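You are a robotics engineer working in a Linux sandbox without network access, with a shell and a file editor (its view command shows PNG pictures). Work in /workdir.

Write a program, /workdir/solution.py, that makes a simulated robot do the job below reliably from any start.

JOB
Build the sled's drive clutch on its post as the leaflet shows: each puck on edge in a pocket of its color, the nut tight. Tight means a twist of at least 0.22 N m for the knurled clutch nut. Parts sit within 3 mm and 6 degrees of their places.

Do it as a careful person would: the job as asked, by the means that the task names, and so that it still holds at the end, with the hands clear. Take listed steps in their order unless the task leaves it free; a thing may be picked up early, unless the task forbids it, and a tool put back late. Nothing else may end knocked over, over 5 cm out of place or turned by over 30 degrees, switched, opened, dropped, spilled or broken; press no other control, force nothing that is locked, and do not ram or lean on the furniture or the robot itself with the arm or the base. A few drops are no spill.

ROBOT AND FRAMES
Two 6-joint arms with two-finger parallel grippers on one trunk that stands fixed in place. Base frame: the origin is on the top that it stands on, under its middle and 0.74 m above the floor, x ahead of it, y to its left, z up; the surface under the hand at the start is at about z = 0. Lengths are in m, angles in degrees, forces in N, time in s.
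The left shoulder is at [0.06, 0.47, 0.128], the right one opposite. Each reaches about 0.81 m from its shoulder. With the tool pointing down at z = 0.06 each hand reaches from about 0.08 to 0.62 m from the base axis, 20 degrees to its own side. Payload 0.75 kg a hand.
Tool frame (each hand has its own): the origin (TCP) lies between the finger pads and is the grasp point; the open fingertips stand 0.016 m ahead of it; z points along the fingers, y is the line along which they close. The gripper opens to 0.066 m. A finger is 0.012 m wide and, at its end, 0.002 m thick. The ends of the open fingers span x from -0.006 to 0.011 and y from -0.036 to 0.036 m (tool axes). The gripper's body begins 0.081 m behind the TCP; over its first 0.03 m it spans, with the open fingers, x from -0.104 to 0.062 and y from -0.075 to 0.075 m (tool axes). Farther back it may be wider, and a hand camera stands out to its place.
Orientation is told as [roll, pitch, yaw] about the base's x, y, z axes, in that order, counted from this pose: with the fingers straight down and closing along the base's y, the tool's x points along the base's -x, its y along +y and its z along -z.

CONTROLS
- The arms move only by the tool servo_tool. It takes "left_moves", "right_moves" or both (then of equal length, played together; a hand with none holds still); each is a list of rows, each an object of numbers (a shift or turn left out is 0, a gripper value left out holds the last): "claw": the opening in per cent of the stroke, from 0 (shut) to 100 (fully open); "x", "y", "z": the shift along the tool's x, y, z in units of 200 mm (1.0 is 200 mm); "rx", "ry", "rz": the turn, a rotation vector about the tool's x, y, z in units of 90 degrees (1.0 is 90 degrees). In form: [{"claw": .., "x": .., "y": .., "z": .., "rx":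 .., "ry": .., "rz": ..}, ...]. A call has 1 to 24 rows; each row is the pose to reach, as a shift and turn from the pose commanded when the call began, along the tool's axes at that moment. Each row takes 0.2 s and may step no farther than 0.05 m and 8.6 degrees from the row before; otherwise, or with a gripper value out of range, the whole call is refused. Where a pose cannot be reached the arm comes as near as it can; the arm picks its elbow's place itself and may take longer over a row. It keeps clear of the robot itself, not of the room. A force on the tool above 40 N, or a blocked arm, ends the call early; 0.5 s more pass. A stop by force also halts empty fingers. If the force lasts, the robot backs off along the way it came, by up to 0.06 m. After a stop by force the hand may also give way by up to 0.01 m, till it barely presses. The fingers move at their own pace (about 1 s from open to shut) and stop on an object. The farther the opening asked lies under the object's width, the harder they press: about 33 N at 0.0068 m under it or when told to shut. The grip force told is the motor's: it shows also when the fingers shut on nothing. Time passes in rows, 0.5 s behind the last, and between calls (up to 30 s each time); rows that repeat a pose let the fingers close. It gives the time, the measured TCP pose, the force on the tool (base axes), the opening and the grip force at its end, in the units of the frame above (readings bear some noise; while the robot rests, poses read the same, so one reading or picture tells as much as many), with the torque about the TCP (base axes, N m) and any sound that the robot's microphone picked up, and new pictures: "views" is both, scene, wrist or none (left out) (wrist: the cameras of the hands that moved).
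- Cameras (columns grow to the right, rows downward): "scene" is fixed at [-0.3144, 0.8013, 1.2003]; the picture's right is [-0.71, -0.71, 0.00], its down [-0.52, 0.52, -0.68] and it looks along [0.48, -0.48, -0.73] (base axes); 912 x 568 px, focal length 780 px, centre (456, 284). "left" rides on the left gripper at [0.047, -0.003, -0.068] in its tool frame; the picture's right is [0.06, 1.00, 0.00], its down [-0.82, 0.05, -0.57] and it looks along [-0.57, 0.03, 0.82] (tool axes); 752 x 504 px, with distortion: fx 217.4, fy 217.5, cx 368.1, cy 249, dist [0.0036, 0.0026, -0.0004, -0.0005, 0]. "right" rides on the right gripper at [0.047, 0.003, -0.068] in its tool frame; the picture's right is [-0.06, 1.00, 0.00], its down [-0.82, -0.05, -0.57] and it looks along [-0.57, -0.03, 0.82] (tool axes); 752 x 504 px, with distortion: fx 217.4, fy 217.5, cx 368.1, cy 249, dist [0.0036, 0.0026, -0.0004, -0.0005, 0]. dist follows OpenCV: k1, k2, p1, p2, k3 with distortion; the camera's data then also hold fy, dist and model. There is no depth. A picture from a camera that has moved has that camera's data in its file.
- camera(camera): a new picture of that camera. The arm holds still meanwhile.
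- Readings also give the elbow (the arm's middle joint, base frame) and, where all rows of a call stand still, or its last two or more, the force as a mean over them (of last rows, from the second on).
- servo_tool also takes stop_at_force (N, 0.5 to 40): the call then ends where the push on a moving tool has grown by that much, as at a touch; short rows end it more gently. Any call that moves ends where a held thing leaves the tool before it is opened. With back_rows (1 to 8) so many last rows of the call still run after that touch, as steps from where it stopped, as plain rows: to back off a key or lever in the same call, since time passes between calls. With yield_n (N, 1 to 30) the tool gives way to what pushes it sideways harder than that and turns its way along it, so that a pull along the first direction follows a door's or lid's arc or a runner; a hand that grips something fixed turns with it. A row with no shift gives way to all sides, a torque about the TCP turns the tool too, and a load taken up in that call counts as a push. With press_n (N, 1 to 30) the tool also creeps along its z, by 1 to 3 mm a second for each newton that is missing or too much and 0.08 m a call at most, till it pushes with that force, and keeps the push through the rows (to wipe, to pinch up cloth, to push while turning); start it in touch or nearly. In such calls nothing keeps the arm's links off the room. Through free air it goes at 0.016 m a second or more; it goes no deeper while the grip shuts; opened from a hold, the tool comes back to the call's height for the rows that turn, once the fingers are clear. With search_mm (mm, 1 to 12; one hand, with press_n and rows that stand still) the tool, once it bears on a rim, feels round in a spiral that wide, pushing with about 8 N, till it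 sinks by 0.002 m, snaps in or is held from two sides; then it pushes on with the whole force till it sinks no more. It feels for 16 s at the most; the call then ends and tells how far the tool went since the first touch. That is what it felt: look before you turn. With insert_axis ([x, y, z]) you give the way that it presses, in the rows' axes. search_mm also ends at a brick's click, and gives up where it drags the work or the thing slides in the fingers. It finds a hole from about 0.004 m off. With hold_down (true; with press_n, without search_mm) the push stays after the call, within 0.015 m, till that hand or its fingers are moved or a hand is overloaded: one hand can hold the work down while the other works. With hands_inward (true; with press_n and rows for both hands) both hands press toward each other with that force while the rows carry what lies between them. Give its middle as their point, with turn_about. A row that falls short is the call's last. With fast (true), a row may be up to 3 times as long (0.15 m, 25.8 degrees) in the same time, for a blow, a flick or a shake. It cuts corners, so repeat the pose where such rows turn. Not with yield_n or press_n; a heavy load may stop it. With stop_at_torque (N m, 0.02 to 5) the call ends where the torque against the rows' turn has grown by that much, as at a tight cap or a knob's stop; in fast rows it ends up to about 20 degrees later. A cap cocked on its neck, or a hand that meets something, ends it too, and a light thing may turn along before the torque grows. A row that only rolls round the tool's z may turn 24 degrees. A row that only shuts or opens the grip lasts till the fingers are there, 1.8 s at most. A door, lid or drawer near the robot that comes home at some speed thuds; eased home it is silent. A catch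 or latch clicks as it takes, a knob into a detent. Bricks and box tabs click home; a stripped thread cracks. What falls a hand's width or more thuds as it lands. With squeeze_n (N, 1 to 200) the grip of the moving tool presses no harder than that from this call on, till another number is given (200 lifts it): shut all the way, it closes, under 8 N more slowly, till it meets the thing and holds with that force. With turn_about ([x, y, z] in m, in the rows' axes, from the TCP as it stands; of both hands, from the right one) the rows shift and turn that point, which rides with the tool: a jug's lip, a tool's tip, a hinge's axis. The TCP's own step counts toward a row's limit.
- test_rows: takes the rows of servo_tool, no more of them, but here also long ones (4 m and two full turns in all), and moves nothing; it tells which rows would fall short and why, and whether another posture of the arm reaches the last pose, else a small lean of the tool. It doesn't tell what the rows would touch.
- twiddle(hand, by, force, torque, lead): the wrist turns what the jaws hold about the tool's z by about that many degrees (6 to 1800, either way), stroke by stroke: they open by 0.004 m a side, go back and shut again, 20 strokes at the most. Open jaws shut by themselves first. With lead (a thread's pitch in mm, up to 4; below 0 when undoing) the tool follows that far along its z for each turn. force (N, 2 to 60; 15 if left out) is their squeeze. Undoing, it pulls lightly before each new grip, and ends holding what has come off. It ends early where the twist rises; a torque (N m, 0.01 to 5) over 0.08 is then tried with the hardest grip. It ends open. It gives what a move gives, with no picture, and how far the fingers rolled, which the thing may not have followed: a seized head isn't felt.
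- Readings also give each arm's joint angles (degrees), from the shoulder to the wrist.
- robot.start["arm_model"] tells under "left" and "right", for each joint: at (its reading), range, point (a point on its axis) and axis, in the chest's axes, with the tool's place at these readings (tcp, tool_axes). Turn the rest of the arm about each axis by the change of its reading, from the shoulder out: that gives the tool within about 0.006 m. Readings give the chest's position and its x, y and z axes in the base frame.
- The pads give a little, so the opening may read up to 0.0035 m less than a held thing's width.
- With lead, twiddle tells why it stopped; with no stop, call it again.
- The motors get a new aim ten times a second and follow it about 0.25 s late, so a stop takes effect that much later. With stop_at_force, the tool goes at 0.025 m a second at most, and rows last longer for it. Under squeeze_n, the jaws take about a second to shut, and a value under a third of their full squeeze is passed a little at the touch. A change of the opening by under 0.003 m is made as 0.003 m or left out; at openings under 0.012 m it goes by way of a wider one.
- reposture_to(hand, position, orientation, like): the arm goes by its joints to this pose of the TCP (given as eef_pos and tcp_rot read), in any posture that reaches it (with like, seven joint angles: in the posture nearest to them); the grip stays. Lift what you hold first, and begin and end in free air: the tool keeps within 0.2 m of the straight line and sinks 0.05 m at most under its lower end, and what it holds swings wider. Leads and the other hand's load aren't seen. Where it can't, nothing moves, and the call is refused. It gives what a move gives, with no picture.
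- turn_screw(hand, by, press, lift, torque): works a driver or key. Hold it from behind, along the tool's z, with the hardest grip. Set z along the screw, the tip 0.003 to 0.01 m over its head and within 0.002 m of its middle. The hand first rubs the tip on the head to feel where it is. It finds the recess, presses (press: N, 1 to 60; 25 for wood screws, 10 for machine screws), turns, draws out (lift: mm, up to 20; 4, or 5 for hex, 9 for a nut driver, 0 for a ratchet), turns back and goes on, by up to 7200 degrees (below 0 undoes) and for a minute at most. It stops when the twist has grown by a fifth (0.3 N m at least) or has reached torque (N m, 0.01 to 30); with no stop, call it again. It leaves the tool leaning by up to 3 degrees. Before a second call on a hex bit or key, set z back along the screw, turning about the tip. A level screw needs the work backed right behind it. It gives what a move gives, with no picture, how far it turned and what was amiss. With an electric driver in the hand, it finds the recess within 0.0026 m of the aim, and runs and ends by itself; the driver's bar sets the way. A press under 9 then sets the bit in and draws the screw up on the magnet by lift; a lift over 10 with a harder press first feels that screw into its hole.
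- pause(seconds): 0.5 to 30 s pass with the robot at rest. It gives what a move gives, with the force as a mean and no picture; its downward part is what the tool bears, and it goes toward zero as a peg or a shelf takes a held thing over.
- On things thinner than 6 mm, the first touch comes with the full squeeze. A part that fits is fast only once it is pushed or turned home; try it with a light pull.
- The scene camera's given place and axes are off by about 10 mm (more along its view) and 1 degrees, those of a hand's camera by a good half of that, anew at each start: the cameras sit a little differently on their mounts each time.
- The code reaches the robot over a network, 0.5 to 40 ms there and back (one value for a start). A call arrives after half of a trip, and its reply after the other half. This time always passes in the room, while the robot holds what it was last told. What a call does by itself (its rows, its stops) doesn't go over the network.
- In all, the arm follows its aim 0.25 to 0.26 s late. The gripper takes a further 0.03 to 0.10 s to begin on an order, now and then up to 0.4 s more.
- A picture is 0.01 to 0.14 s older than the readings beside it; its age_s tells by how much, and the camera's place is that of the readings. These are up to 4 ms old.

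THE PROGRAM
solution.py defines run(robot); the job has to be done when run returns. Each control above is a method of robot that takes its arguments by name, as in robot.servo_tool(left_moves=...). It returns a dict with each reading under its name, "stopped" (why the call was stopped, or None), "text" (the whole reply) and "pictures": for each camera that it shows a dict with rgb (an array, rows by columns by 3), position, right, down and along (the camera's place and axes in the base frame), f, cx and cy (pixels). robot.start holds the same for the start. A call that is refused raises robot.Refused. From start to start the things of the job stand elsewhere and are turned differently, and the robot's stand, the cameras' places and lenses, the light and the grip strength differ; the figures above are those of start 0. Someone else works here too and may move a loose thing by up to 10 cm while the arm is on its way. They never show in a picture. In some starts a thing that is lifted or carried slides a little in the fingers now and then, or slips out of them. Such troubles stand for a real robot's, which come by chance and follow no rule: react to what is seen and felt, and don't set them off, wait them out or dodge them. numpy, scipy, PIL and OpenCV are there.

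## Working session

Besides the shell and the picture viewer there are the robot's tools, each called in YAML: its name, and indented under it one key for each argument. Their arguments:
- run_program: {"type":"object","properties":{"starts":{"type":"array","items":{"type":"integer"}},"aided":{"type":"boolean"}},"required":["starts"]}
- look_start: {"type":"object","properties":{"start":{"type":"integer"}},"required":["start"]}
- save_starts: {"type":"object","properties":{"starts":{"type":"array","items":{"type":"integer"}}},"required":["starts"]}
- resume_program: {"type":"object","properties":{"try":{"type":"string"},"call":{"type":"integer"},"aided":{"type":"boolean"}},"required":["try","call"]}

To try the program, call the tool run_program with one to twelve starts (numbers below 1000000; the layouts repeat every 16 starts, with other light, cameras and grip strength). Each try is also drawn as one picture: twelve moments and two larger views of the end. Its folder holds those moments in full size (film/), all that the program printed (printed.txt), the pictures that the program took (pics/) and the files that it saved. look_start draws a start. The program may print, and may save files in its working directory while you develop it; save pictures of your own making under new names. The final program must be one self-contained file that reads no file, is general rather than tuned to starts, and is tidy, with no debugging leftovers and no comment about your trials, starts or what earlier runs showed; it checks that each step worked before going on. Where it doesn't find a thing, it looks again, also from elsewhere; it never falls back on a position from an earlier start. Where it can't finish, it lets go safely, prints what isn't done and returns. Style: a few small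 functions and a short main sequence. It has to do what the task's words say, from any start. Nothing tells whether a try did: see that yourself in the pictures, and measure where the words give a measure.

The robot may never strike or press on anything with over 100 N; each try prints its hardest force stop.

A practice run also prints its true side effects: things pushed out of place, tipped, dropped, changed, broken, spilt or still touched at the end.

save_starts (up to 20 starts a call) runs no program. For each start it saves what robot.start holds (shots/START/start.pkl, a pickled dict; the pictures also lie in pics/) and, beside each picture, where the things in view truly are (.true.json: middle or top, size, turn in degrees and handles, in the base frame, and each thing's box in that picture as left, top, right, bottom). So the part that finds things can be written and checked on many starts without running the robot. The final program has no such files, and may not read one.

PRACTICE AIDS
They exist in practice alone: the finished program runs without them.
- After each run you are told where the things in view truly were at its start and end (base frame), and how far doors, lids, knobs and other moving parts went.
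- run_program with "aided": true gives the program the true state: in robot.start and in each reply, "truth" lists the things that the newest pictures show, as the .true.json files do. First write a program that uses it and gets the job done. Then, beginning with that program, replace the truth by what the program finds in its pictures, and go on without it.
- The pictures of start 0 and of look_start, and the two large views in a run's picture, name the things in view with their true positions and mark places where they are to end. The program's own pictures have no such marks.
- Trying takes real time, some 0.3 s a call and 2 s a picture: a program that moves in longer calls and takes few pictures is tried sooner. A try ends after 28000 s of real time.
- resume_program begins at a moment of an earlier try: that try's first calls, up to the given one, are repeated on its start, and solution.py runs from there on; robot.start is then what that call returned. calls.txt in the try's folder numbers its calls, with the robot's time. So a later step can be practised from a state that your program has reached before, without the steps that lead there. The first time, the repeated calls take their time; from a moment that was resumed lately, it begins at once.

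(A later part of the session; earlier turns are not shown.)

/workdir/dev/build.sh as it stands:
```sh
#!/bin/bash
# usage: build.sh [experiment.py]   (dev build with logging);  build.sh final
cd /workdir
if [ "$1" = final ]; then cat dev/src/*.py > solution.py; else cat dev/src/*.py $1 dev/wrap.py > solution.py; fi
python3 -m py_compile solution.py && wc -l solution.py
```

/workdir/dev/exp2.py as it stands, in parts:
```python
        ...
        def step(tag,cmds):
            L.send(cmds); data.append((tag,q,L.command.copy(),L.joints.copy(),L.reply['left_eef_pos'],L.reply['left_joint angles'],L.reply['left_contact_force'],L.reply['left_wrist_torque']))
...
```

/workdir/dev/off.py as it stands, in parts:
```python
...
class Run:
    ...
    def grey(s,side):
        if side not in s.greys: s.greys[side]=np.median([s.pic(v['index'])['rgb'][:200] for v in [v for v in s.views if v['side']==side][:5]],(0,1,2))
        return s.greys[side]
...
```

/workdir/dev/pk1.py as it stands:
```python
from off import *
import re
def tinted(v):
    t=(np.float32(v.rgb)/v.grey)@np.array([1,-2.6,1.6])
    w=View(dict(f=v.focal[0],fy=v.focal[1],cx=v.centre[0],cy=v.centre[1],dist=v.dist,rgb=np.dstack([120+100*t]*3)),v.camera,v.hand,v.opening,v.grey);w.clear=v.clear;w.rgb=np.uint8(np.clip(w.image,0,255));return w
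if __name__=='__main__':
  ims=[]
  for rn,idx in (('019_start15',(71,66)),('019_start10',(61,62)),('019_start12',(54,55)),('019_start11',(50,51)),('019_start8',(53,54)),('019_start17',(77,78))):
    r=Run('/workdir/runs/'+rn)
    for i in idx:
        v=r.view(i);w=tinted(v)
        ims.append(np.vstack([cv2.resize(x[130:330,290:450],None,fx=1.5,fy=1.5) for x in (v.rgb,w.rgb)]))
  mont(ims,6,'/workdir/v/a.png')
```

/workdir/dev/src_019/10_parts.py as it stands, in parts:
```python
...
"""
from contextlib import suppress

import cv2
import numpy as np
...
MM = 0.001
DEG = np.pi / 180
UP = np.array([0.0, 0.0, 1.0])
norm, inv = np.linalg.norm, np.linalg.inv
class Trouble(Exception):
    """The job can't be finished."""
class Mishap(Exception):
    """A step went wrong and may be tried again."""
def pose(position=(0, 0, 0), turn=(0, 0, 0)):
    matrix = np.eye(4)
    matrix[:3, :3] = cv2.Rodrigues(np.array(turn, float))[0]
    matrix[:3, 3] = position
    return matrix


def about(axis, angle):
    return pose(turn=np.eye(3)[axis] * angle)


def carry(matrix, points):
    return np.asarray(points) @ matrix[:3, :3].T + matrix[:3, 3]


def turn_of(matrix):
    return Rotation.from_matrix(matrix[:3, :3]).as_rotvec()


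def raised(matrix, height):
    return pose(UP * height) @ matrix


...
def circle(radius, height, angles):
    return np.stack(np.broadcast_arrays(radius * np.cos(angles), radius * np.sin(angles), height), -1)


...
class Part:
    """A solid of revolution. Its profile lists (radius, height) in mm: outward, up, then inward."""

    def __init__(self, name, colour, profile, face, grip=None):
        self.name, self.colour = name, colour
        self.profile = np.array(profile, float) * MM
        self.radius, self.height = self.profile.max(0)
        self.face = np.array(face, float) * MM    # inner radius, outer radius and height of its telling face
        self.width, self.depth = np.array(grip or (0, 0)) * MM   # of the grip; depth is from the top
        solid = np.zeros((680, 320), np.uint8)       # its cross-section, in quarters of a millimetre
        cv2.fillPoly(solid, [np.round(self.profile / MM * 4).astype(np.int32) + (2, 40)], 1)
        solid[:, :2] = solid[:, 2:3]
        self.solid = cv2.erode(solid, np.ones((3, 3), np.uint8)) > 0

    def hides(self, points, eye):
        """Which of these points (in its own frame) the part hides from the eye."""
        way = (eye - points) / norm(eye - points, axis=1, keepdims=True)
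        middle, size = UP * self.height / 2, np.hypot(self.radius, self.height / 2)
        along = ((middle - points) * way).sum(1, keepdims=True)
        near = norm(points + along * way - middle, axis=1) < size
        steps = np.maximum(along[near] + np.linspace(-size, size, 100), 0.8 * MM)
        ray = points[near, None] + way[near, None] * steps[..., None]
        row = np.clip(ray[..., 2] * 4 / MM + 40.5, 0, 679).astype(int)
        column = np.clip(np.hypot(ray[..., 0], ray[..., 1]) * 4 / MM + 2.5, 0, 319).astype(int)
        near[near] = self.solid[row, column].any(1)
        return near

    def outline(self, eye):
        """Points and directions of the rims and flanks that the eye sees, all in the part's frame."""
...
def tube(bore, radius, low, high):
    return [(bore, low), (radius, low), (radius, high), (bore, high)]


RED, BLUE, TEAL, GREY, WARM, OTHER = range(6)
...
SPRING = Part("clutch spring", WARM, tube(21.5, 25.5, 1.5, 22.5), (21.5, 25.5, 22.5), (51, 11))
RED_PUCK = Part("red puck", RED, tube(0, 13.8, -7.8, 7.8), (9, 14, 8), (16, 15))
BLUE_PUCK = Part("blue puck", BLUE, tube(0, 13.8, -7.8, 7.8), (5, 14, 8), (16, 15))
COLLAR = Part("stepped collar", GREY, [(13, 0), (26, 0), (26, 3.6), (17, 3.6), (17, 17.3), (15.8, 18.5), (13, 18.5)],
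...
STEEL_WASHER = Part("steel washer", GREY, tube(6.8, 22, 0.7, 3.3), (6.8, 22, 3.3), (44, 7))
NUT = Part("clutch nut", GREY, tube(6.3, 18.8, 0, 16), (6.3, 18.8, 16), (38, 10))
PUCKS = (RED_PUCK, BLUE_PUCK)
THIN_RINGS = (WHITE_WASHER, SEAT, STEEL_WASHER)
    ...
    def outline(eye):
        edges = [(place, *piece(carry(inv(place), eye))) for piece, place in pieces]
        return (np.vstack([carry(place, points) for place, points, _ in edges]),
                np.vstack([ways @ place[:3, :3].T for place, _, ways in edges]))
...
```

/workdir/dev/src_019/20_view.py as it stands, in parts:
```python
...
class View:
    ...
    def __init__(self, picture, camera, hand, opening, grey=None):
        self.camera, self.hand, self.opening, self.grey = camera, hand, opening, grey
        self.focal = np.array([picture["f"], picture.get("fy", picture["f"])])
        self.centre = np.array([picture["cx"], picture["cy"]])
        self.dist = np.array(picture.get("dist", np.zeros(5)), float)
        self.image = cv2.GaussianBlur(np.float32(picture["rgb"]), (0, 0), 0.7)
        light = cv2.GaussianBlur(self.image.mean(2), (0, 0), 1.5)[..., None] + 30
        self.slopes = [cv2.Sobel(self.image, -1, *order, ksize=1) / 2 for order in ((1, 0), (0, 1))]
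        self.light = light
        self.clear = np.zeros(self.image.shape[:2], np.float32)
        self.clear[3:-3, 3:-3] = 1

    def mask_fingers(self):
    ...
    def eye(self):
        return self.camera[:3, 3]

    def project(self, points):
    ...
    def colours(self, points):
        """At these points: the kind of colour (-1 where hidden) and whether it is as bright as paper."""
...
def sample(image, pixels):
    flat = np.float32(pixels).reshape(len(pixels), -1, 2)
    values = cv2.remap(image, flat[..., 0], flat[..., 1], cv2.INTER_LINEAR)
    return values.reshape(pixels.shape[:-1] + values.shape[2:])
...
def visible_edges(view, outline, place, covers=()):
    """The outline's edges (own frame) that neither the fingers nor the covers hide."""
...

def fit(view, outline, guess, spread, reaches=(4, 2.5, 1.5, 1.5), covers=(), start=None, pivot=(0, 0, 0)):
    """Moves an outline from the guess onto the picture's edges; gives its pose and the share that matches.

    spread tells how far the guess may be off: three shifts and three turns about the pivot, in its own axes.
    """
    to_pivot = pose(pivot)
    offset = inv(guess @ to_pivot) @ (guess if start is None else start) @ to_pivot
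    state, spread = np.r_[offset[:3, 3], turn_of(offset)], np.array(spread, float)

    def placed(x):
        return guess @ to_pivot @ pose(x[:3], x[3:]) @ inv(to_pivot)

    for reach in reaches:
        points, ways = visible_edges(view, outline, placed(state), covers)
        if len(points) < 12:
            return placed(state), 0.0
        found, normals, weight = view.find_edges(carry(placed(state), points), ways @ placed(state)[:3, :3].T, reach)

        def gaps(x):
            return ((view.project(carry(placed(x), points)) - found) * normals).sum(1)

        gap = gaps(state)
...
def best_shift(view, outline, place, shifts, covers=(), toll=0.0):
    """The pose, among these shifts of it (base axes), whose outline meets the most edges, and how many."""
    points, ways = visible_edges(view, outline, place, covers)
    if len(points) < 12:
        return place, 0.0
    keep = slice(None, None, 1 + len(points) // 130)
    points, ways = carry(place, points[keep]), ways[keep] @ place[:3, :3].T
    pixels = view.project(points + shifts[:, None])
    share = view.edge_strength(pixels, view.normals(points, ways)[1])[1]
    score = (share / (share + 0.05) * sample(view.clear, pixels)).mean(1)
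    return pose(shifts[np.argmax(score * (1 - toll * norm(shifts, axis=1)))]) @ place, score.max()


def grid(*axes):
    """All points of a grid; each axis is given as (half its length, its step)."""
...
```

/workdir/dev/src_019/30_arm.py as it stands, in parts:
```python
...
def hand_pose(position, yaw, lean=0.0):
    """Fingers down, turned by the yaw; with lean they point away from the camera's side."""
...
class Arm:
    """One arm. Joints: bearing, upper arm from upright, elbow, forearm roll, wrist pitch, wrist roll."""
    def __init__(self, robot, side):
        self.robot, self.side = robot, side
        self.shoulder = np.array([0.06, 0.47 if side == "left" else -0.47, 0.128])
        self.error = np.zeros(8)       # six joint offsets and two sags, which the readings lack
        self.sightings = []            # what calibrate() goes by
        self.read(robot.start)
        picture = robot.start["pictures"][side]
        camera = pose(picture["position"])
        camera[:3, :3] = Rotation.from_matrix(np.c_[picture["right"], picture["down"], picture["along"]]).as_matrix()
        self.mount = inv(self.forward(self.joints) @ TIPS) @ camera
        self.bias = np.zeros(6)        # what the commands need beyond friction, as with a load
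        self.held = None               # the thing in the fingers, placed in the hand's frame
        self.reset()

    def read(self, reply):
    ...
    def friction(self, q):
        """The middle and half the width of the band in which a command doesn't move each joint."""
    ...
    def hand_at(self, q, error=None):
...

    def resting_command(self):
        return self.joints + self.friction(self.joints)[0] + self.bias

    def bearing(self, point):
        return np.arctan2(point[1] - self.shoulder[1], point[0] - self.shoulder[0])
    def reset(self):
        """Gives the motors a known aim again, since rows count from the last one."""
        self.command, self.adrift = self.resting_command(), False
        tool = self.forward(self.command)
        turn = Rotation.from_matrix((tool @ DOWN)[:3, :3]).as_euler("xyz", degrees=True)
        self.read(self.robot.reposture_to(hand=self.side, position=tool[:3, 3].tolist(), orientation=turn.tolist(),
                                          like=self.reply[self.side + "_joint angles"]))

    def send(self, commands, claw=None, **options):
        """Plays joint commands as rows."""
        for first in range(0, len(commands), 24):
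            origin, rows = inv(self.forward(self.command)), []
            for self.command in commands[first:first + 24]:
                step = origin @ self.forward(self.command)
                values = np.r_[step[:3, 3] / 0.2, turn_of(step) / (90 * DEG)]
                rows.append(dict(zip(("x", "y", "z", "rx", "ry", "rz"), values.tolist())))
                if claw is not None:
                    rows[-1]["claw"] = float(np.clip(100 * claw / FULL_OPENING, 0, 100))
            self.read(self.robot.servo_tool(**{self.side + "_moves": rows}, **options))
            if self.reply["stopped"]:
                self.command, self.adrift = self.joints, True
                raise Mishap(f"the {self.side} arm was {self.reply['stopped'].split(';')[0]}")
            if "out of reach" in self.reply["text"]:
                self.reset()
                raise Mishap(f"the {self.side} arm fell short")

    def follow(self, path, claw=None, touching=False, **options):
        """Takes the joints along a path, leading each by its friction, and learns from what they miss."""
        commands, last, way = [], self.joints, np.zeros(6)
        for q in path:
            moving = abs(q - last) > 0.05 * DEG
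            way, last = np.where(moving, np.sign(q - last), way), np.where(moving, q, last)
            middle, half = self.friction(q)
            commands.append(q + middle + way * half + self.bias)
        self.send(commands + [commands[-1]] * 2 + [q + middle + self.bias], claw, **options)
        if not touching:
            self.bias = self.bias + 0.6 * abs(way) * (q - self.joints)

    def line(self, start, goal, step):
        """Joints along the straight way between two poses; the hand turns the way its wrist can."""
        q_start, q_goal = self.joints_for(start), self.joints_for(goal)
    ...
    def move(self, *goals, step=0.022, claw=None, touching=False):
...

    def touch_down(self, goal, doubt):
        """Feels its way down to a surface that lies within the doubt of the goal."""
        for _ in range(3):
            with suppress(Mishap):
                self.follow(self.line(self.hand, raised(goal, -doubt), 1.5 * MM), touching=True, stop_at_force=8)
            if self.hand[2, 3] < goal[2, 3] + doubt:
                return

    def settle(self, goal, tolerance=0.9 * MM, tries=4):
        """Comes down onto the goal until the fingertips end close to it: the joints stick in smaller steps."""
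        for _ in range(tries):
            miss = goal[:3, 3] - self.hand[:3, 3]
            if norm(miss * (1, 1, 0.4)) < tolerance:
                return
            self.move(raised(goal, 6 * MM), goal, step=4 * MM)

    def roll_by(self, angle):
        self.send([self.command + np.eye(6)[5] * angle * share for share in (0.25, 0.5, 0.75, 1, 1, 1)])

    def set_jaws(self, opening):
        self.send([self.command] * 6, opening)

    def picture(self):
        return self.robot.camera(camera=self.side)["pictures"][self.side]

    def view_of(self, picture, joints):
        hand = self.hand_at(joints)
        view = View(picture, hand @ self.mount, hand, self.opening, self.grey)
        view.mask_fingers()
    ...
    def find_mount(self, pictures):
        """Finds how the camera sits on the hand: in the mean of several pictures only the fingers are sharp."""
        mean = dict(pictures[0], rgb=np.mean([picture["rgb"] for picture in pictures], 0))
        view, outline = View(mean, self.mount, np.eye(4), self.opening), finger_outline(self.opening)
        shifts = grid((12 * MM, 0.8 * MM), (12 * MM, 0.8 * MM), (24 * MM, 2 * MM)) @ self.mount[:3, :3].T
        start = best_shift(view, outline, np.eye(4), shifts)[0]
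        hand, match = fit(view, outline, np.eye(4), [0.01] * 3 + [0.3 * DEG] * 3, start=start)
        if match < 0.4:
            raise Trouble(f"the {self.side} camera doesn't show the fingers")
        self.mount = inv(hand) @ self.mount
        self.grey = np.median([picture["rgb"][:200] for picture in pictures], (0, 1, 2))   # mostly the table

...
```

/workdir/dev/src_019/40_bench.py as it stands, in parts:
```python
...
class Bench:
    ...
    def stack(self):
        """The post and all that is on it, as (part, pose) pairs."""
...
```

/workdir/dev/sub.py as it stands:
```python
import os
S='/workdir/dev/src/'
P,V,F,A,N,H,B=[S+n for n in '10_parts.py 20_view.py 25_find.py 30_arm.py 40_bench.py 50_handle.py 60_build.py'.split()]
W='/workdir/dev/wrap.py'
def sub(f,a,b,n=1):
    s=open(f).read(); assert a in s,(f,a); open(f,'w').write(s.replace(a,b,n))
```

```bash
cd /workdir; python3 - <<'E'
import pickle,numpy as np
np.set_printoptions(precision=2,suppress=True,linewidth=200)
o=pickle.load(open('runs/020_start2/settle.pkl','rb'))
for s in range(4):
    A=np.array([m for sp,st,rep,m in o if st==s])
    print('strat',s,'rms per try (lateral)',np.sqrt((A[:,:,:2]**2).sum(2).mean(0)),'\n   out,side,z + joints rms',np.sqrt((A[:,1:6]**2).mean((0,1))), 'P<.7',np.mean(np.hypot(A[:,1:6,0],A[:,1:6,1])<.7))
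    print('   drift in descents', np.sqrt(((A[:,6:8,:2]-A[:,5:6,:2])**2).mean(0)).ravel())
for sp,st,rep,m in o[:8]: print(st,rep,'side',m[:,1],'out',m[:,0])
E
```

```text
strat 0 rms per try (lateral) [1.1  1.37 1.32 1.75 1.05 1.57 1.14 1.15] 
   out,side,z + joints rms [1.02 1.   1.23 0.16 0.14 0.33 0.11 0.22 0.2 ] P<.7 0.2
   drift in descents [1.72 1.74 1.56 1.63]
strat 1 rms per try (lateral) [1.34 1.14 1.01 1.36 0.86 1.08 1.3  1.14] 
   out,side,z + joints rms [0.81 0.75 1.62 0.13 0.16 0.3  0.08 0.22 0.14] P<.7 0.36666666666666664
   drift in descents [1.44 1.53 1.69 1.09]
strat 2 rms per try (lateral) [0.77 0.85 0.72 1.09 0.95 1.27 1.06 1.42] 
   out,side,z + joints rms [0.51 0.85 1.36 0.14 0.16 0.24 0.09 0.19 0.24] P<.7 0.3333333333333333
   drift in descents [0.88 1.84 1.5  1.31]
strat 3 rms per try (lateral) [1.23 1.77 1.47 1.49 1.3  1.56 1.25 0.97] 
   out,side,z + joints rms [1.04 1.12 1.41 0.17 0.2  0.37 0.1  0.25 0.23] P<.7 0.23333333333333334
   drift in descents [2.05 1.44 1.37 1.12]
0 0 side [-0.27  2.08 -0.7  -0.17 -0.02  1.    0.4   1.21] out [ 0.11 -0.31  0.18  0.9   0.92 -2.21  1.35  0.58]
0 1 side [-0.2  -0.24 -0.27 -0.8  -1.26 -0.46 -0.33 -0.26] out [-1.04  1.01 -0.94 -2.46  0.83  1.33  0.43  0.18]
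1 0 side [-0.54  1.05 -0.63  0.71 -0.32  0.97  0.05 -0.05] out [ 1.5  -0.23  0.12  0.34 -0.49  0.23  0.8  -0.13]
1 1 side [-0.54  0.5  -0.39 -0.86 -0.39  0.62 -0.08 -0.34] out [ 0.26 -0.83 -0.36 -0.04  0.31 -0.64  1.18  1.85]
2 0 side [-0.35  1.27 -0.11 -0.28  0.38 -0.92  0.31  0.15] out [-0.51 -0.21 -0.32 -1.08 -0.1   0.66  0.93  0.07]
2 1 side [ 0.14  0.56 -0.73 -0.7   0.62 -0.56  0.81  0.47] out [-0.38  0.2   0.43  0.47 -1.27  0.44 -0.31 -1.33]
3 0 side [ 1.99 -0.5  -0.62 -0.55  0.09  0.09  0.61  0.3 ] out [ 1.54 -1.28  0.44  0.2  -0.26 -1.65  1.12  0.15]
3 1 side [-0.49 -1.13 -0.36  1.25  0.14  0.86 -1.09 -0.69] out [ 0.63 -1.11  1.18  2.18  1.64 -1.77 -0.26 -0.91]
```

```bash
cd /workdir; cat > dev/exp_step.py <<'E'

def run(robot):
    arm = Arm(robot, "left"); other = Arm(robot, "right")
    other.move(hand_pose((0.25, -0.42, 0.28), 0))
    rng = np.random.default_rng(1); out = []
    p = np.array([0.32, 0.2, 0.19]); goal = hand_pose(p, arm.bearing(p))
    arm.move(goal); arm.move(raised(goal, 0.01), goal); q0 = arm.joints.copy()
    for j in (0, 1, 2, 4):
        for k in range(70):
            mid, half = arm.friction(arm.joints)
            way = -np.sign(arm.joints[j] - q0[j] + rng.normal(0, 0.5 * DEG))
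            size = rng.uniform(0.1, 1.6) * DEG
            before = arm.joints.copy(); c0 = arm.command.copy()
            c = arm.command.copy(); c[j] = before[j] + mid[j] + way * size
            rest = c.copy()
            arm.send([c] * 3)
            out.append((j, before, c0, c, arm.joints.copy()))
    _pickle.dump(out, open('step.pkl', 'wb'))
E
dev/build.sh dev/exp_step.py
```

```text
1450 solution.py
```

run_program:
  starts: [2]
  aided: true

```text
start 2: the program ran to its end; ended at 324 s after 285 calls; force stops 0; side effects: none; picture: runs/021_start2/film.png
truly, at the start (base frame, m): bronze bushing middle [0.15, 0.157, 0.011], turned -39.0 degrees; white thrust washer middle [0.465, -0.005, 0.016], turned -90.0 degrees; sliding sheave middle [0.327, 0.397, 0.026], turned -27.0 degrees; black spring seat middle [0.465, -0.08, 0.016], turned -90.0 degrees; black spring seat middle [0.465, -0.155, 0.016], turned -90.0 degrees; yellow clutch spring middle [0.173, 0.045, 0.012], turned 29.0 degrees; red clutch puck middle [0.255, -0.005, 0.019], turned -180.0 degrees; blue clutch puck middle [0.255, -0.101, 0.019], turned -180.0 degrees; red clutch puck middle [0.255, -0.053, 0.019], turned -180.0 degrees; blue clutch puck middle [0.255, -0.197, 0.019], turned -180.0 degrees; red clutch puck middle [0.255, -0.149, 0.019], turned -180.0 degrees; blue clutch puck middle [0.255, -0.245, 0.019], turned -180.0 degrees; stepped steel collar middle [0.381, -0.052, 0.009], turned -8.0 degrees; clutch cover middle [0.532, 0.518, 0.008], turned 83.0 degrees; steel clutch washer middle [0.464, -0.236, 0.016], turned -92.0 degrees; knurled clutch nut middle [0.165, -0.07, 0.008], turned -51.0 degrees
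truly, at the end (base frame, m): bronze bushing middle [0.15, 0.157, 0.011], turned -39.0 degrees; white thrust washer middle [0.465, -0.005, 0.016], turned -90.0 degrees; sliding sheave middle [0.327, 0.397, 0.026], turned -27.0 degrees; black spring seat middle [0.465, -0.08, 0.016], turned -90.0 degrees; black spring seat middle [0.465, -0.155, 0.016], turned -90.0 degrees; yellow clutch spring middle [0.173, 0.045, 0.012], turned 29.0 degrees; red clutch puck middle [0.255, -0.005, 0.019], turned -180.0 degrees; blue clutch puck middle [0.255, -0.101, 0.019], turned -180.0 degrees; red clutch puck middle [0.255, -0.053, 0.019], turned -180.0 degrees; blue clutch puck middle [0.255, -0.197, 0.019], turned -180.0 degrees; red clutch puck middle [0.255, -0.149, 0.019], turned -180.0 degrees; blue clutch puck middle [0.255, -0.245, 0.019], turned -180.0 degrees; stepped steel collar middle [0.381, -0.052, 0.009], turned -8.0 degrees; clutch cover middle [0.532, 0.518, 0.008], turned 83.0 degrees; steel clutch washer middle [0.464, -0.236, 0.016], turned -92.0 degrees; knurled clutch nut middle [0.165, -0.07, 0.008], turned -51.0 degrees
cpu 1 calls 285 time 324 checkpoint []
```

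```bash
cd /workdir; python3 - <<'E'
import pickle,numpy as np,cv2
o=pickle.load(open('runs/021_start2/step.pkl','rb'));D=np.pi/180
im=np.full((800,1000,3),255,np.uint8)
for n,j in enumerate((0,1,2,4)):
    ox,oy=250+500*(n%2),200+400*(n//2)
    for g in np.arange(-2,2.1,.5):
        cv2.line(im,(int(ox+g*100),oy-190),(int(ox+g*100),oy+190),(200,200,200) if g else (0,0,0));
    for g in np.arange(-1.25,1.3,.25): cv2.line(im,(ox-240,int(oy-g*150)),(ox+240,int(oy-g*150)),(200,200,200) if g else (0,0,0))
    cv2.putText(im,'j%d'%j,(ox-230,oy-170),0,.7,(0,0,0),2)
    oth=[]
    for jj,b,c0,c,a in o:
        if jj==j:
            off=.75*D*(j==1)
            x=(c[j]-b[j]+off)/D;y=(c[j]-a[j]+off)/D;cv2.circle(im,(int(ox+x*100),int(oy-y*150)),3,(0,0,255),-1)
            oth.append(np.delete(a-b,j)/D)
    print(j,'others moved rms',np.sqrt((np.array(oth)**2).mean(0)).round(3),'max',abs(np.array(oth)).max(0).round(2))
cv2.imwrite('v/a.png',im)
E
```

```text
0 others moved rms [0.039 0.059 0.012 0.063 0.084] max [0.11 0.14 0.1  0.27 0.27]
1 others moved rms [0.036 0.052 0.037 0.1   0.037] max [0.23 0.16 0.19 0.33 0.24]
2 others moved rms [0.025 0.047 0.021 0.115 0.043] max [0.09 0.16 0.1  0.44 0.12]
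4 others moved rms [0.034 0.035 0.064 0.042 0.034] max [0.19 0.09 0.22 0.3  0.11]
```

View /workdir/v/a.png

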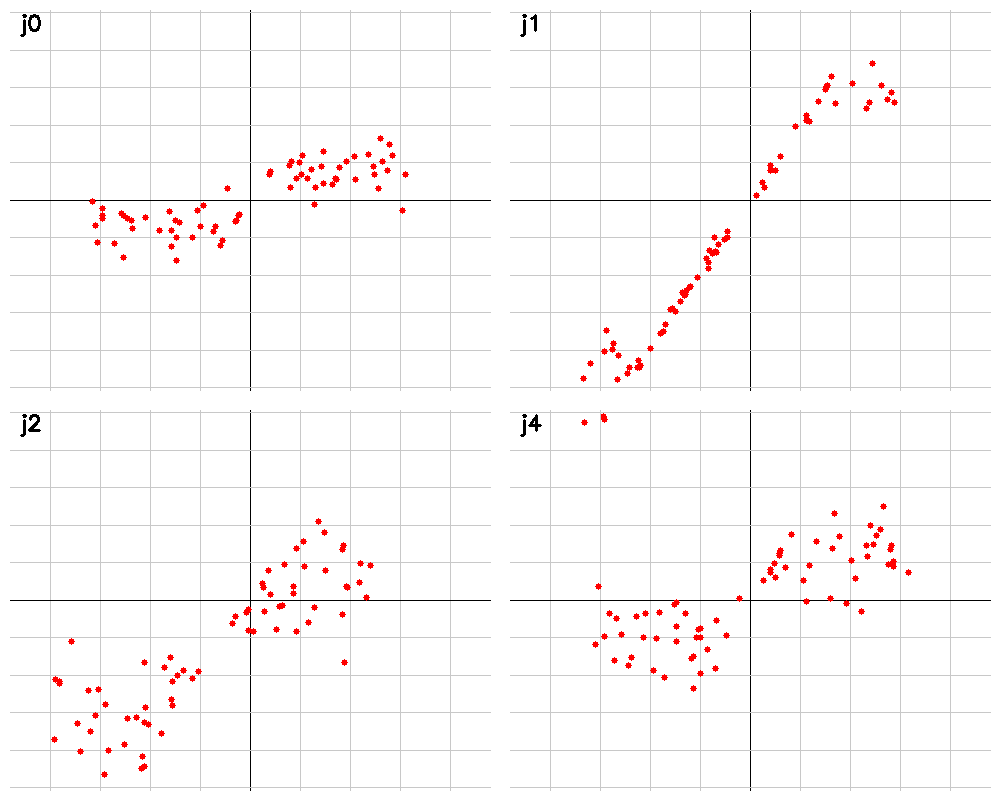

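```bash
cd /workdir; python3 - <<'E'
import pickle,numpy as np,cv2
o=pickle.load(open('runs/021_start2/step.pkl','rb'));D=np.pi/180
im=np.full((750,1400,3),255,np.uint8)
for n,j in enumerate((0,2,4)):
    R=[(k,c[j],(c[j]-a[j])/D,np.sign(a[j]-b[j])) for k,(jj,b,c0,c,a) in enumerate(o) if jj==j and abs(a[j]-b[j])>.12*D]
    R=np.array(R);r=R[:,2].copy()
    for s in (-1,1): print(j,s,'mean %.2f sd %.2f n %d'%(r[R[:,3]==s].mean(),r[R[:,3]==s].std(),(R[:,3]==s).sum()));r[R[:,3]==s]-=r[R[:,3]==s].mean()
    print(' autocorr',[round(float(np.mean(r[:-k]*r[k:])/r.var()),2) for k in (1,2,3,4)])
    oy=125+250*n
    for k,(t,c,_,s) in enumerate(R):
        col=(0,0,255) if s>0 else (255,0,0)
        cv2.circle(im,(int(20+(t-R[0,0])*9),int(oy-r[k]*200)),3,col,-1)
        cv2.circle(im,(int(1050+(c-R[:,1].mean())/D*130),int(oy-r[k]*200)),3,col,-1)
    cv2.line(im,(0,oy),(1400,oy),(0,0,0))
cv2.imwrite('v/a.png',im)
E
```

```text
0 -1 mean -0.16 sd 0.11 n 29
0 1 mean 0.19 sd 0.10 n 32
 autocorr [0.6, 0.34, 0.13, 0.0]
2 -1 mean -0.69 sd 0.21 n 27
2 1 mean 0.07 sd 0.23 n 28
 autocorr [0.31, 0.06, 0.1, 0.0]
4 -1 mean -0.22 sd 0.14 n 29
4 1 mean 0.28 sd 0.18 n 26
 autocorr [0.27, 0.07, 0.13, -0.13]
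```

View /workdir/v/a.png

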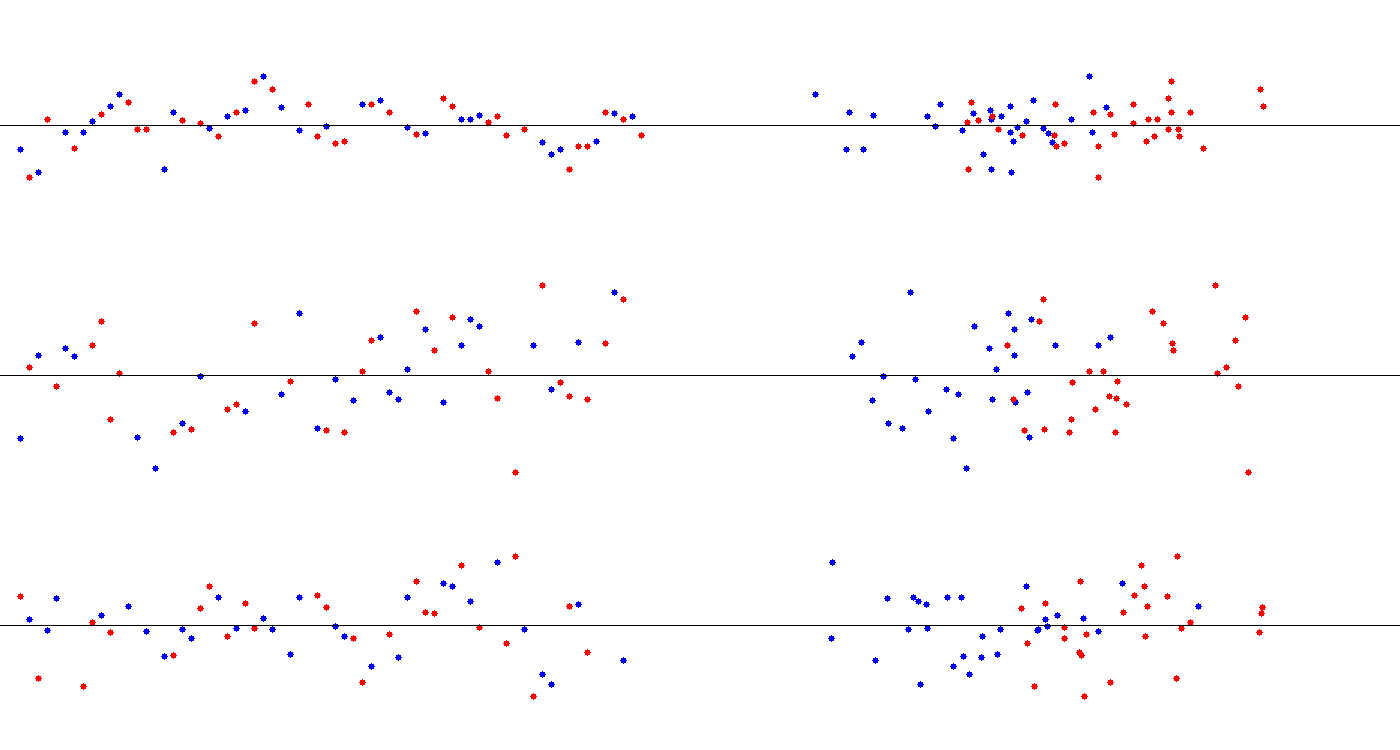

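```bash
cd /workdir
cd dev; python3 - <<'E'
from sub import *
# ---------------- parts
sub(P,'''    def __init__(self, name, colour, profile, face, grip=None):
        self.name, self.colour = name, colour
        self.profile = np.array(profile, float) * MM
        self.radius, self.height = self.profile.max(0)
''','''    def __init__(self, name, colour, profile, face, grip=None):
        self.name, self.colour = name, colour
        self.profile = np.array(profile, float) * MM
        self.radius, self.height = self.profile.max(0)
        self.middle = (self.profile[:, 1].min() + self.height) / 2
        self.waist = self.profile[self.profile[:, 0] == self.radius, 1].mean()     # the height where it is widest
        self.reversible = len(profile) == 4
''')
sub(P,"middle, size = UP * self.height / 2, np.hypot(self.radius, self.height / 2)","middle, size = UP * self.middle, np.hypot(self.radius, self.height - self.middle)")
sub(P,'''tube(0, 13.8, -7.8, 7.8), (9, 14, 8), (16, 15))''','''tube(0, 14, -8, 8), (5, 14, 8), (16, 14))''')
sub(P,'''tube(0, 13.8, -7.8, 7.8), (5, 14, 8), (16, 15))''','''tube(0, 14, -8, 8), (5, 14, 8), (16, 14))''')
sub(P,'''NUT = Part("clutch nut", GREY, tube(6.3, 18.8, 0, 16), (6.3, 18.8, 16), (38, 10))''','''NUT = Part("clutch nut", GREY, [(6.3, 0), (13.7, 0), (13.7, 4.5), (18.8, 4.5), (18.8, 16), (6.3, 16)],
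           (6.3, 18.8, 16), (38, 10))''')
sub(P,"from contextlib import suppress\n","from contextlib import suppress\nfrom copy import copy\n")
# ---------------- view
sub(V,'''        self.image = cv2.GaussianBlur(np.float32(picture["rgb"]), (0, 0), 0.7)
        light = cv2.GaussianBlur(self.image.mean(2), (0, 0), 1.5)[..., None] + 30
        self.slopes = [cv2.Sobel(self.image, -1, *order, ksize=1) / 2 for order in ((1, 0), (0, 1))]
        self.light = light
        self.clear = np.zeros(self.image.shape[:2], np.float32)
        self.clear[3:-3, 3:-3] = 1
''','''        self.show(cv2.GaussianBlur(np.float32(picture["rgb"]), (0, 0), 0.7))
        self.clear = np.zeros(self.image.shape[:2], np.float32)
        self.clear[3:-3, 3:-3] = 1

    def show(self, image):
        self.image, self.tinted = image, {}
        self.slopes = [cv2.Sobel(image, -1, *order, ksize=1) / 2 for order in ((1, 0), (0, 1))]
        self.light = cv2.GaussianBlur(image.mean(2), (0, 0), 1.5)[..., None] + 30

    def showing(self, part):
        """The view in which this part's edges show best: for a puck, one in which all but its colour is blank."""
        if part in PUCKS and part not in self.tinted:
            red, green, blue = np.moveaxis(self.image / self.grey, 2, 0)
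            tint = np.minimum(red - 2.6 * green + 1.6 * blue, 3 * (red - blue) * (1 if part.colour == RED else -1))
            self.tinted[part] = copy(self)
            self.tinted[part].show(np.dstack([np.float32(120 + 100 * np.maximum(tint, 0))] * 3))
        return self.tinted.get(part, self)
''')
sub(V,'''def fit(view, outline, guess, spread, reaches=(4, 2.5, 1.5, 1.5), covers=(), start=None, pivot=(0, 0, 0)):
    """Moves an outline from the guess onto the picture's edges; gives its pose and the share that matches.

    spread tells how far the guess may be off: three shifts and three turns about the pivot, in its own axes.
    """
    to_pivot = pose(pivot)
    offset = inv(guess @ to_pivot) @ (guess if start is None else start) @ to_pivot
    state, spread = np.r_[offset[:3, 3], turn_of(offset)], np.array(spread, float)

    def placed(x):
        return guess @ to_pivot @ pose(x[:3], x[3:]) @ inv(to_pivot)

    for reach in reaches:
''','''def fit(view, outline, guess, frame, spread, shift=(0, 0, 0), covers=()):
    """Moves an outline onto the picture's edges, from the shifted guess; gives its pose and the share that matches.

    spread tells how far the guess may be off: three shifts and three turns, along and about the frame's axes.
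    """
    state, spread = np.r_[shift @ frame[:3, :3], 0, 0, 0], np.array(spread, float)

    def placed(x):
        return frame @ pose(x[:3], x[3:]) @ inv(frame) @ guess

    for reach in (4, 2.5, 1.5, 1.5):
''')
sub(V,'''    """The pose, among these shifts of it (base axes), whose outline meets the most edges, and how many."""''','''    """The one among these shifts of a pose (base axes) at which the outline meets the most edges, and how many."""''')
sub(V,"        return place, 0.0\n","        return np.zeros(3), 0.0\n")
sub(V,"return pose(shifts[np.argmax(score * (1 - toll * norm(shifts, axis=1)))]) @ place, score.max()","return shifts[np.argmax(score * (1 - toll * norm(shifts, axis=1)))], score.max()")
# ---------------- arm
sub(A,'''        start = best_shift(view, outline, np.eye(4), shifts)[0]
        hand, match = fit(view, outline, np.eye(4), [0.01] * 3 + [0.3 * DEG] * 3, start=start)''','''        shift = best_shift(view, outline, np.eye(4), shifts)[0]
        hand, match = fit(view, outline, np.eye(4), np.eye(4), [0.01] * 3 + [0.3 * DEG] * 3, shift)''')
sub(A,'''raise Trouble(f"the {self.side} camera''','''raise Mishap(f"the {self.side} camera''')
sub(A,"self.command, self.adrift = self.resting_command(), False","self.command = self.joints + self.friction(self.joints)[0] + self.bias")
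sub(A,'''    def resting_command(self):
        return self.joints + self.friction(self.joints)[0] + self.bias

''','')
sub(A,'''                self.command, self.adrift = self.joints, True
''','')
sub(A,'''                self.reset()
                raise Mishap(f"the {self.side} arm fell''','''                raise Mishap(f"the {self.side} arm fell''')
sub(A,"def send(self, commands, claw=None, **options):","def send(self, commands, claw=None):")
sub(A,'''rows}, **options))''','''rows}))''')
sub(A,"def follow(self, path, claw=None, touching=False, **options):","def follow(self, path, claw=None, touching=False):")
sub(A,'''claw, **options)
        if not touching:
            self.bias = self.bias + 0.6 * abs(way) * (q - self.joints)
''','''claw)
        if not touching:
            miss = abs(way) * (q - self.joints)
            self.bias = self.bias + 0.8 * miss - 0.55 * np.clip(miss, -0.3 * DEG, 0.3 * DEG)    # less from mere scatter
''')
s=open(A).read()
a=s.index("    def touch_down(");b=s.index("    def roll_by(")
s=s[:a]+'''    def touch_down(self, goal, doubt):
        """Steps down till a surface within the doubt of the goal holds the hand back, then stops pressing on it."""
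        for height in np.arange(doubt, -doubt - 5 * MM, -2.5 * MM):
            before = self.hand[2, 3]
            self.move(raised(goal, height), step=5 * MM, touching=height < doubt)
            if self.hand[2, 3] > max(before - 1.5 * MM, goal[2, 3] + height + 4 * MM):
                break
        self.follow([self.joints], touching=True)

    def settle(self, goal, tolerance):
        """Brings what the hand holds close to its goal. A joint scatters when it moves, so few are moved."""
        point = self.held.place[:, 3] if self.held else np.eye(4)[3]
        nudges = np.eye(6)[[0, 1, 4]] * 1e-4
        for _ in range(12):
            effects = np.array([(self.hand_at(self.joints + nudge) - self.hand) @ point for nudge in nudges])[:, :3]
            shares = ((goal - self.hand) @ point)[:3] @ inv(effects)
            needed = abs(shares) * norm(effects, axis=1) > (tolerance, 1.5 * MM, tolerance)
            if not needed.any():
                return
            self.follow([self.joints + shares * needed @ nudges])

    def dip_to(self, goal):
        """Goes down to the goal's height by the shoulder alone, which near the shoulder's own height is straight."""
        drop = self.hand[2, 3] - goal[2, 3]
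        turn = np.eye(6)[1] * drop / norm((goal[:3, 3] - self.shoulder)[:2])
        self.follow([self.joints + turn * share for share in np.linspace(0, 1, 8)[1:]], touching=True)

'''+s[b:]
open(A,'w').write(s)
E
cat > /workdir/dev/src/25_find.py <<'E'


# ---------------------------------------------------------------- finding things

RAIL_TOP, PUCK_AXIS = 14 * MM, 19 * MM       # heights at which the thin rings and the pucks are laid out
TURNS = np.linspace(0, 2 * np.pi, 36, endpoint=False)


class Thing:
    """A part and where it is."""

    def __init__(self, part, place, match=0.0):
        self.part, self.place, self.match = part, place, match

    @property
    def middle(self):
        return carry(self.place, UP * self.part.middle)

    @property
    def spot(self):
        return self.middle * (1, 1, 0)

    @property
    def heights(self):
        """Of its lowest and its highest point."""
        heights = carry(self.place, circle(*self.part.profile.T[..., None], TURNS))[..., 2]
        return heights.min(), heights.max()

    @property
    def tilt(self):
        """How far it is tipped from the way it goes into the clutch: rings level and upright, pucks on edge."""
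        rise = np.clip(self.place[2, 2], -1, 1)
        return abs(np.arcsin(rise)) if self.part in PUCKS else np.arccos(abs(rise) if self.part.reversible else rise)

    @property
    def askew(self):
        return self.tilt > (25 if self.part in PUCKS else 8) * DEG

    def overlaps(self, other):
        return norm(self.spot - other.spot) < 0.75 * (self.part.radius + other.part.radius)


def lying(part, point, tip, yaw):
    """The pose of a part that is tipped toward a direction and has its lowest point at this point's height."""
    thing = Thing(part, about(2, yaw * DEG) @ about(1, tip * DEG))
    return pose(point - thing.spot - UP * thing.heights[0]) @ thing.place


def resting_poses(part, point):
    """How a part may lie after a fall: level, leaning on something, on its side or upside down."""
    tips = (0, 22, 45) + (67, 90) * (part.radius < 0.05) + (158, 180) * (not part.reversible and part.radius < 0.05)
    steps = {0: 360, 90: 30, 180: 360}
    return [lying(part, point, tip, yaw) for tip in tips
            for yaw in range(0, 180 if tip == 90 and part.reversible else 360, steps.get(tip, 45))]


def cells_around(middle, half, step):
    ticks = np.arange(-half, half, step)
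    return np.stack(np.broadcast_arrays(middle[0] + ticks[:, None], middle[1] + ticks, middle[2]), -1)


def peaks(cells, score, least, count):
    found = (score == cv2.dilate(score, np.ones((11, 11)))) & (score > least)
    return cells[found][np.argsort(-score[found])[:count]]


def ring_guesses(view, part, middle):
    """Poses at which the picture, seen from above, has rims like those of the part's face."""
    step, height = part.radius / 12, RAIL_TOP * (part in THIN_RINGS)
    cells = cells_around(middle + UP * (height + part.face[2]), 0.34, step)
    pixels = view.project(cells)
    image = cv2.GaussianBlur(sample(view.image, pixels), (0, 0), 0.7)
    slope = np.gradient(image, axis=0) + 1j * np.gradient(image, axis=1)
    clear = cv2.erode(np.uint8(sample(view.clear, pixels) > 0.99), np.ones((3, 3)))
    edges = clear * (slope ** 2).sum(2) / ((abs(slope) ** 2).sum(2) + (0.06 * (image.mean(2) + 30)) ** 2)
    x, y = np.mgrid[-15:16, -15:16]
    rims = sum(np.exp(-(np.hypot(x, y) - r / step) ** 2 / 1.5) for r in part.face[:2])
    rims = rims / rims.sum() * np.exp(2j * np.arctan2(y, x))
    score = cv2.filter2D(edges.real.copy(), -1, rims.real) + cv2.filter2D(edges.imag.copy(), -1, rims.imag)
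    return [pose(cell - UP * part.face[2]) for cell in peaks(cells, score, 0.18, 5)]


def likeliest(view, part, places, doubt, covers=()):
    """These poses, each shifted to where it meets the most edges, as things; the best first."""
    step = 1.5 * norm(places[0][:3, 3] - view.eye) / view.focal[0]
    shifts, things = grid((doubt, step), (doubt, step), (0, 1)), []
    for place in places:
        shift, score = best_shift(view.showing(part), part.outline, place, shifts, covers)
        things.append(Thing(part, pose(shift) @ place, score))
    return sorted(things, key=lambda thing: -thing.match)


def puck_guesses(view, part, middle):
    """Poses, on edge or flat, for the patches that have a puck's colour."""
    cells = cells_around(middle + UP * PUCK_AXIS, 0.34, 3 * MM)
    share = cv2.GaussianBlur(np.float32(view.colours(cells)[0] == part.colour), (0, 0), 3)
    guesses = []
    for cell in peaks(cells, share, 0.35, 9):
        places = [lying(part, cell - UP * part.radius, 90, yaw) for yaw in range(0, 180, 30)]
        guesses.append(likeliest(view, part, places + [lying(part, cell * (1, 1, 0), 0, 0)], 12 * MM)[0].place)
    return guesses


def is_plausible(view, thing):
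    """Whether it is near and mostly in view, has its colour, and has the table around it and not a leaflet."""
    part, place = thing.part, thing.place
    shown = len(visible_edges(view, part.outline, place)[0]) / len(part.outline(carry(inv(place), view.eye))[0])
    face = view.colours(carry(place, circle(part.face[:2].mean(), part.face[2], TURNS)))[0]
    around, paper = view.colours(thing.spot + circle(part.radius + np.array([[0.012], [0.02], [0.03]]), 0, TURNS))
    seen = max(1, np.sum(around >= 0))
    return (thing.match > 0.33 and shown > 0.5 and norm(thing.spot - view.eye) < 0.46 + part.radius
            and np.sum(face == part.colour) > 0.4 * np.sum(face >= 0)
            and np.sum(around == GREY) > 0.15 * seen and np.sum(paper) < 0.5 * seen)


def measure(view, part, guess, doubt, rise, covers=()):
    """Searches around a guess that may be off by the doubt, and by the rise in height; then fits the outline."""
    view, thing = view.showing(part), Thing(part, guess)
    step = max(1.3 * norm(thing.middle - view.eye) / view.focal[0], doubt / 16)
    shifts = grid((doubt, step), (doubt, step), (min(rise, doubt), 3 * step))
    tipping = 10 * DEG if 0.1 < abs(guess[2, 2]) < 0.99 else 2 * rise
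    return Thing(part, *fit(view, part.outline, guess, pose(thing.middle), [0.02, 0.02, rise / 3, tipping, tipping, 0.2],
                            best_shift(view, part.outline, guess, shifts, covers)[0], covers))


def identify(view, part, point, doubt, covers=()):
    """The best fit of a part that may lie in any way near this point."""
    guesses = likeliest(view, part, resting_poses(part, point), doubt, covers)[:8]
    return max((measure(view, part, guess.place, 3 * MM, 0.012, covers) for guess in guesses), key=lambda it: it.match)


def middle_of(view):
    return (view.eye - 0.08 * view.hand[:3, 0]) * (1, 1, 0)


def find_parts(view, parts, rise):
    """The parts that a view shows lying in the usual way. Where several would fit one spot, the best fit counts."""
    found = [measure(view, part, guess, 0.3 * part.radius, rise) for part in parts
             for guess in (puck_guesses if part in PUCKS else ring_guesses)(view, part, middle_of(view))]
    return without_rivals([thing for thing in found if is_plausible(view, thing)])


def find_fallen(view, part):
    """A slow search for a part that may lie in any way."""
    spots = middle_of(view) + grid((0.2, 0.05), (0.2, 0.05), (0, 1))
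    busy = [spot for spot in spots if likeliest(view, part, [lying(part, spot, 0, 0)], 0.025)[0].match > 0.2]
    found = [identify(view, part, spot, 0.026) for spot in busy]
    return without_rivals([thing for thing in found if is_plausible(view, thing)])


def without_rivals(things):
    kept = []
    for thing in sorted(things, key=lambda thing: (thing.part.radius > 0.05, thing.match), reverse=True):
        if not any(thing.overlaps(other) for other in kept):
            kept.append(thing)
    return kept


def leaflet_feet(kind, light, grey):
    """Long straight steps from the table's grey up to a brighter grey beyond it, in a picture seen from above."""
    before, beyond = np.roll(light, 1, 0), np.roll(light, -1, 0)
    step = (beyond > 1.08 * before) & (beyond > grey) & (np.roll(kind, 2, 0) == GREY) & (np.roll(kind, -1, 0) == GREY)
    return cv2.morphologyEx(cv2.dilate(np.uint8(step), np.ones((3, 1))), cv2.MORPH_OPEN, np.ones((1, 25)))


def map_table(views):
    """The cells of the table that are the foot of a leaflet, teal (the idler's parts) and wood (rack and rail)."""
    cells = cells_around(np.array([0.4, 0, 0]), 0.8, 4 * MM)[100:290]
    votes, total = np.zeros((3,) + cells.shape[:2]), 1e-9
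    for view in views:
        kind = view.colours(cells)[0]
        foot = leaflet_feet(kind, sample(view.image, view.project(cells)).mean(2), view.grey.mean())
        weight = cv2.erode(np.uint8(kind >= 0), np.ones((7, 7))) / norm(cells - view.eye, axis=2) ** 4
        votes, total = votes + weight * np.stack([foot, kind == TEAL, kind == WARM]), total + weight
    foot, teal, wood = votes / total > 0.3
    _, labels, sizes, _ = cv2.connectedComponentsWithStats(cv2.dilate(np.uint8(foot), np.ones((3, 9))))
    foot &= sizes[labels, cv2.CC_STAT_WIDTH] > 60
    teal = cv2.morphologyEx(np.uint8(teal), cv2.MORPH_OPEN, np.ones((3, 3))) > 0
    return [cells[::3, ::3][found[::3, ::3]] for found in (foot, teal, wood)]
E
cat /workdir/dev/det8.py /workdir/dev/pk2.py /workdir/dev/pl1.py
```

```text
from off import *
from det5 import arms_of
from det4 import lay
import time
def bench_of(s):
    r=Run(f'/workdir/runs/011_start{s}');b=Bench.__new__(Bench);A=arms_of(r)
    b.left,b.right=A[0][0],A[1][0];b.things=[];b.mounted=[];b.fixtures=np.array(ROBOT_PARTS)
    for a,_ in A: a.find_mount=lambda p:None
    return b,dict(A)
if __name__=='__main__':
  for s in (0,1,3,4,6,7,8,9,11,12,13,14)[int(sys.argv[1])::2]:
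    b,shots=bench_of(s);t0=time.time();b.take_stock(shots);T=lay(s);o=[]
    for n,c in T:
        d,m=min([(norm((c-t.spot)[:2]),t.match) for t in b.things if t.part.name==n]+[(9,0)])
        o.append('%s:%d/%.1f'%(n.split()[0][:3]+n.split()[-1][:2],d*1000,m)+'!!!!'*int(d>.025))
    print(s,round(time.time()-t0),'front %.2f'%b.front,len(b.fixtures),' '.join(o),flush=True)
    pickle.dump(dict(fixtures=b.fixtures,wood=b.wood,front=b.front,things=[(t.part.name,t.place,t.match) for t in b.things],err=[b.left.error,b.right.error]),open(f'/tmp/bench{s}.pkl','wb'))
from pk1 import *
P={p.name:p for p in STOCK};R=[]
for f in sorted(glob.glob('/workdir/runs/01[89]_*'))[int(sys.argv[1])::2]:
    r=Run(f);o=[]
    for tag,i,n,pl in r.d['events']:
        if tag=='seen' and 'puck' in n:
            v=r.view(i);w=tinted(v);part=P[n];T=[t for t in v.truth if all(x in t['name'] for x in n.split())]
            if not T: continue
            t=min(T,key=lambda t:norm(np.array(t['centre'])-pl[:3,3]))
            if abs(t['tilt']-90)>5: continue
            g=pl.copy();g[:3,3]=t['centre'];g=pose(np.r_[pl[:2,3]-g[:2,3],0]*.5)@g
            a=measure(w,part,g,.02,.012)
            R.append((v.side=='left',(pl[2,3]-t['centre'][2])*1e3,(a.place[2,3]-t['centre'][2])*1e3,a.match));o.append('%s%d:%.0f>%.0f/%.2f'%(v.side[0],i,*R[-1][1:]))
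    print(f[-11:],' '.join(o))
R=np.array(R);print(R[R[:,0]==1].mean(0),R[R[:,0]==1].std(0),R[R[:,0]==0].mean(0),R[R[:,0]==0].std(0))
from off import *
from det4 import lay
import time
LOG=lambda *a:None
P={p.name:p for p in STOCK}
def bench_true(s):
    b=Bench.__new__(Bench);b.left,b.right=fake_arm('left'),fake_arm('right');b.mounted=[]
    d=pickle.load(open(f'/tmp/bench{s}.pkl','rb'));b.fixtures=d['fixtures'];b.wood=d['wood'];b.front=d['front']
    b.things=[Thing(P[n],pl,m) for n,pl,m in d['things']];b.left.error,b.right.error=d['err']
    if s==12: b.things.append(Thing(COLLAR,pose((.678,-.33,0))))
    b.find_rail()
    return b
if __name__=='__main__':
  for s in (0,1,3,4,6,7,8,9,11,12,13,14)[int(sys.argv[1])::2]:
    b=bench_true(s);t0=time.time();o=[]
    for t in sorted(b.things,key=lambda t:(list(STOCK).index(t.part),-t.spot[1])):
        if t.part is POST: continue
        fin=t.part not in (BUSHING,WHITE_WASHER,SHEAVE);g=best_grip(b,b.left,t,leans_for(t.part),fin)
        txt='%s:L%d,%d,%d'%(t.part.name.split()[0][:2]+t.part.name.split()[-1][:2],g[0]*1000,g[1]/DEG,g[2]/DEG)
        if g[0]<ENOUGH_ROOM:
            arm=max((b.left,b.right),key=lambda a:min(.012,best_grip(b,a,t,ANY_LEAN,fin)[0]));g=best_grip(b,arm,t,ANY_LEAN,fin)
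            txt=txt.split(':')[0]+':>%s%d,%d,%d'%(arm.side[0],g[0]*1000,g[1]/DEG,g[2]/DEG)
            if g[0]<ENOUGH_ROOM: txt+='!!!'
            else:
                held=Thing(t.part,inv(grip_pose(t,g[1],g[2]))@t.place)
                try: h=free_spot(b,arm,held,(0,10,20) if t.part in PUCKS else (0,));txt+='@%d,%d'%tuple(h[:2,3]*1000)
                except Trouble: txt+='@NONE'
        o.append(txt)
    print(s,round(time.time()-t0),'rail %d'%(b.rail/DEG),' '.join(o),flush=True)
```

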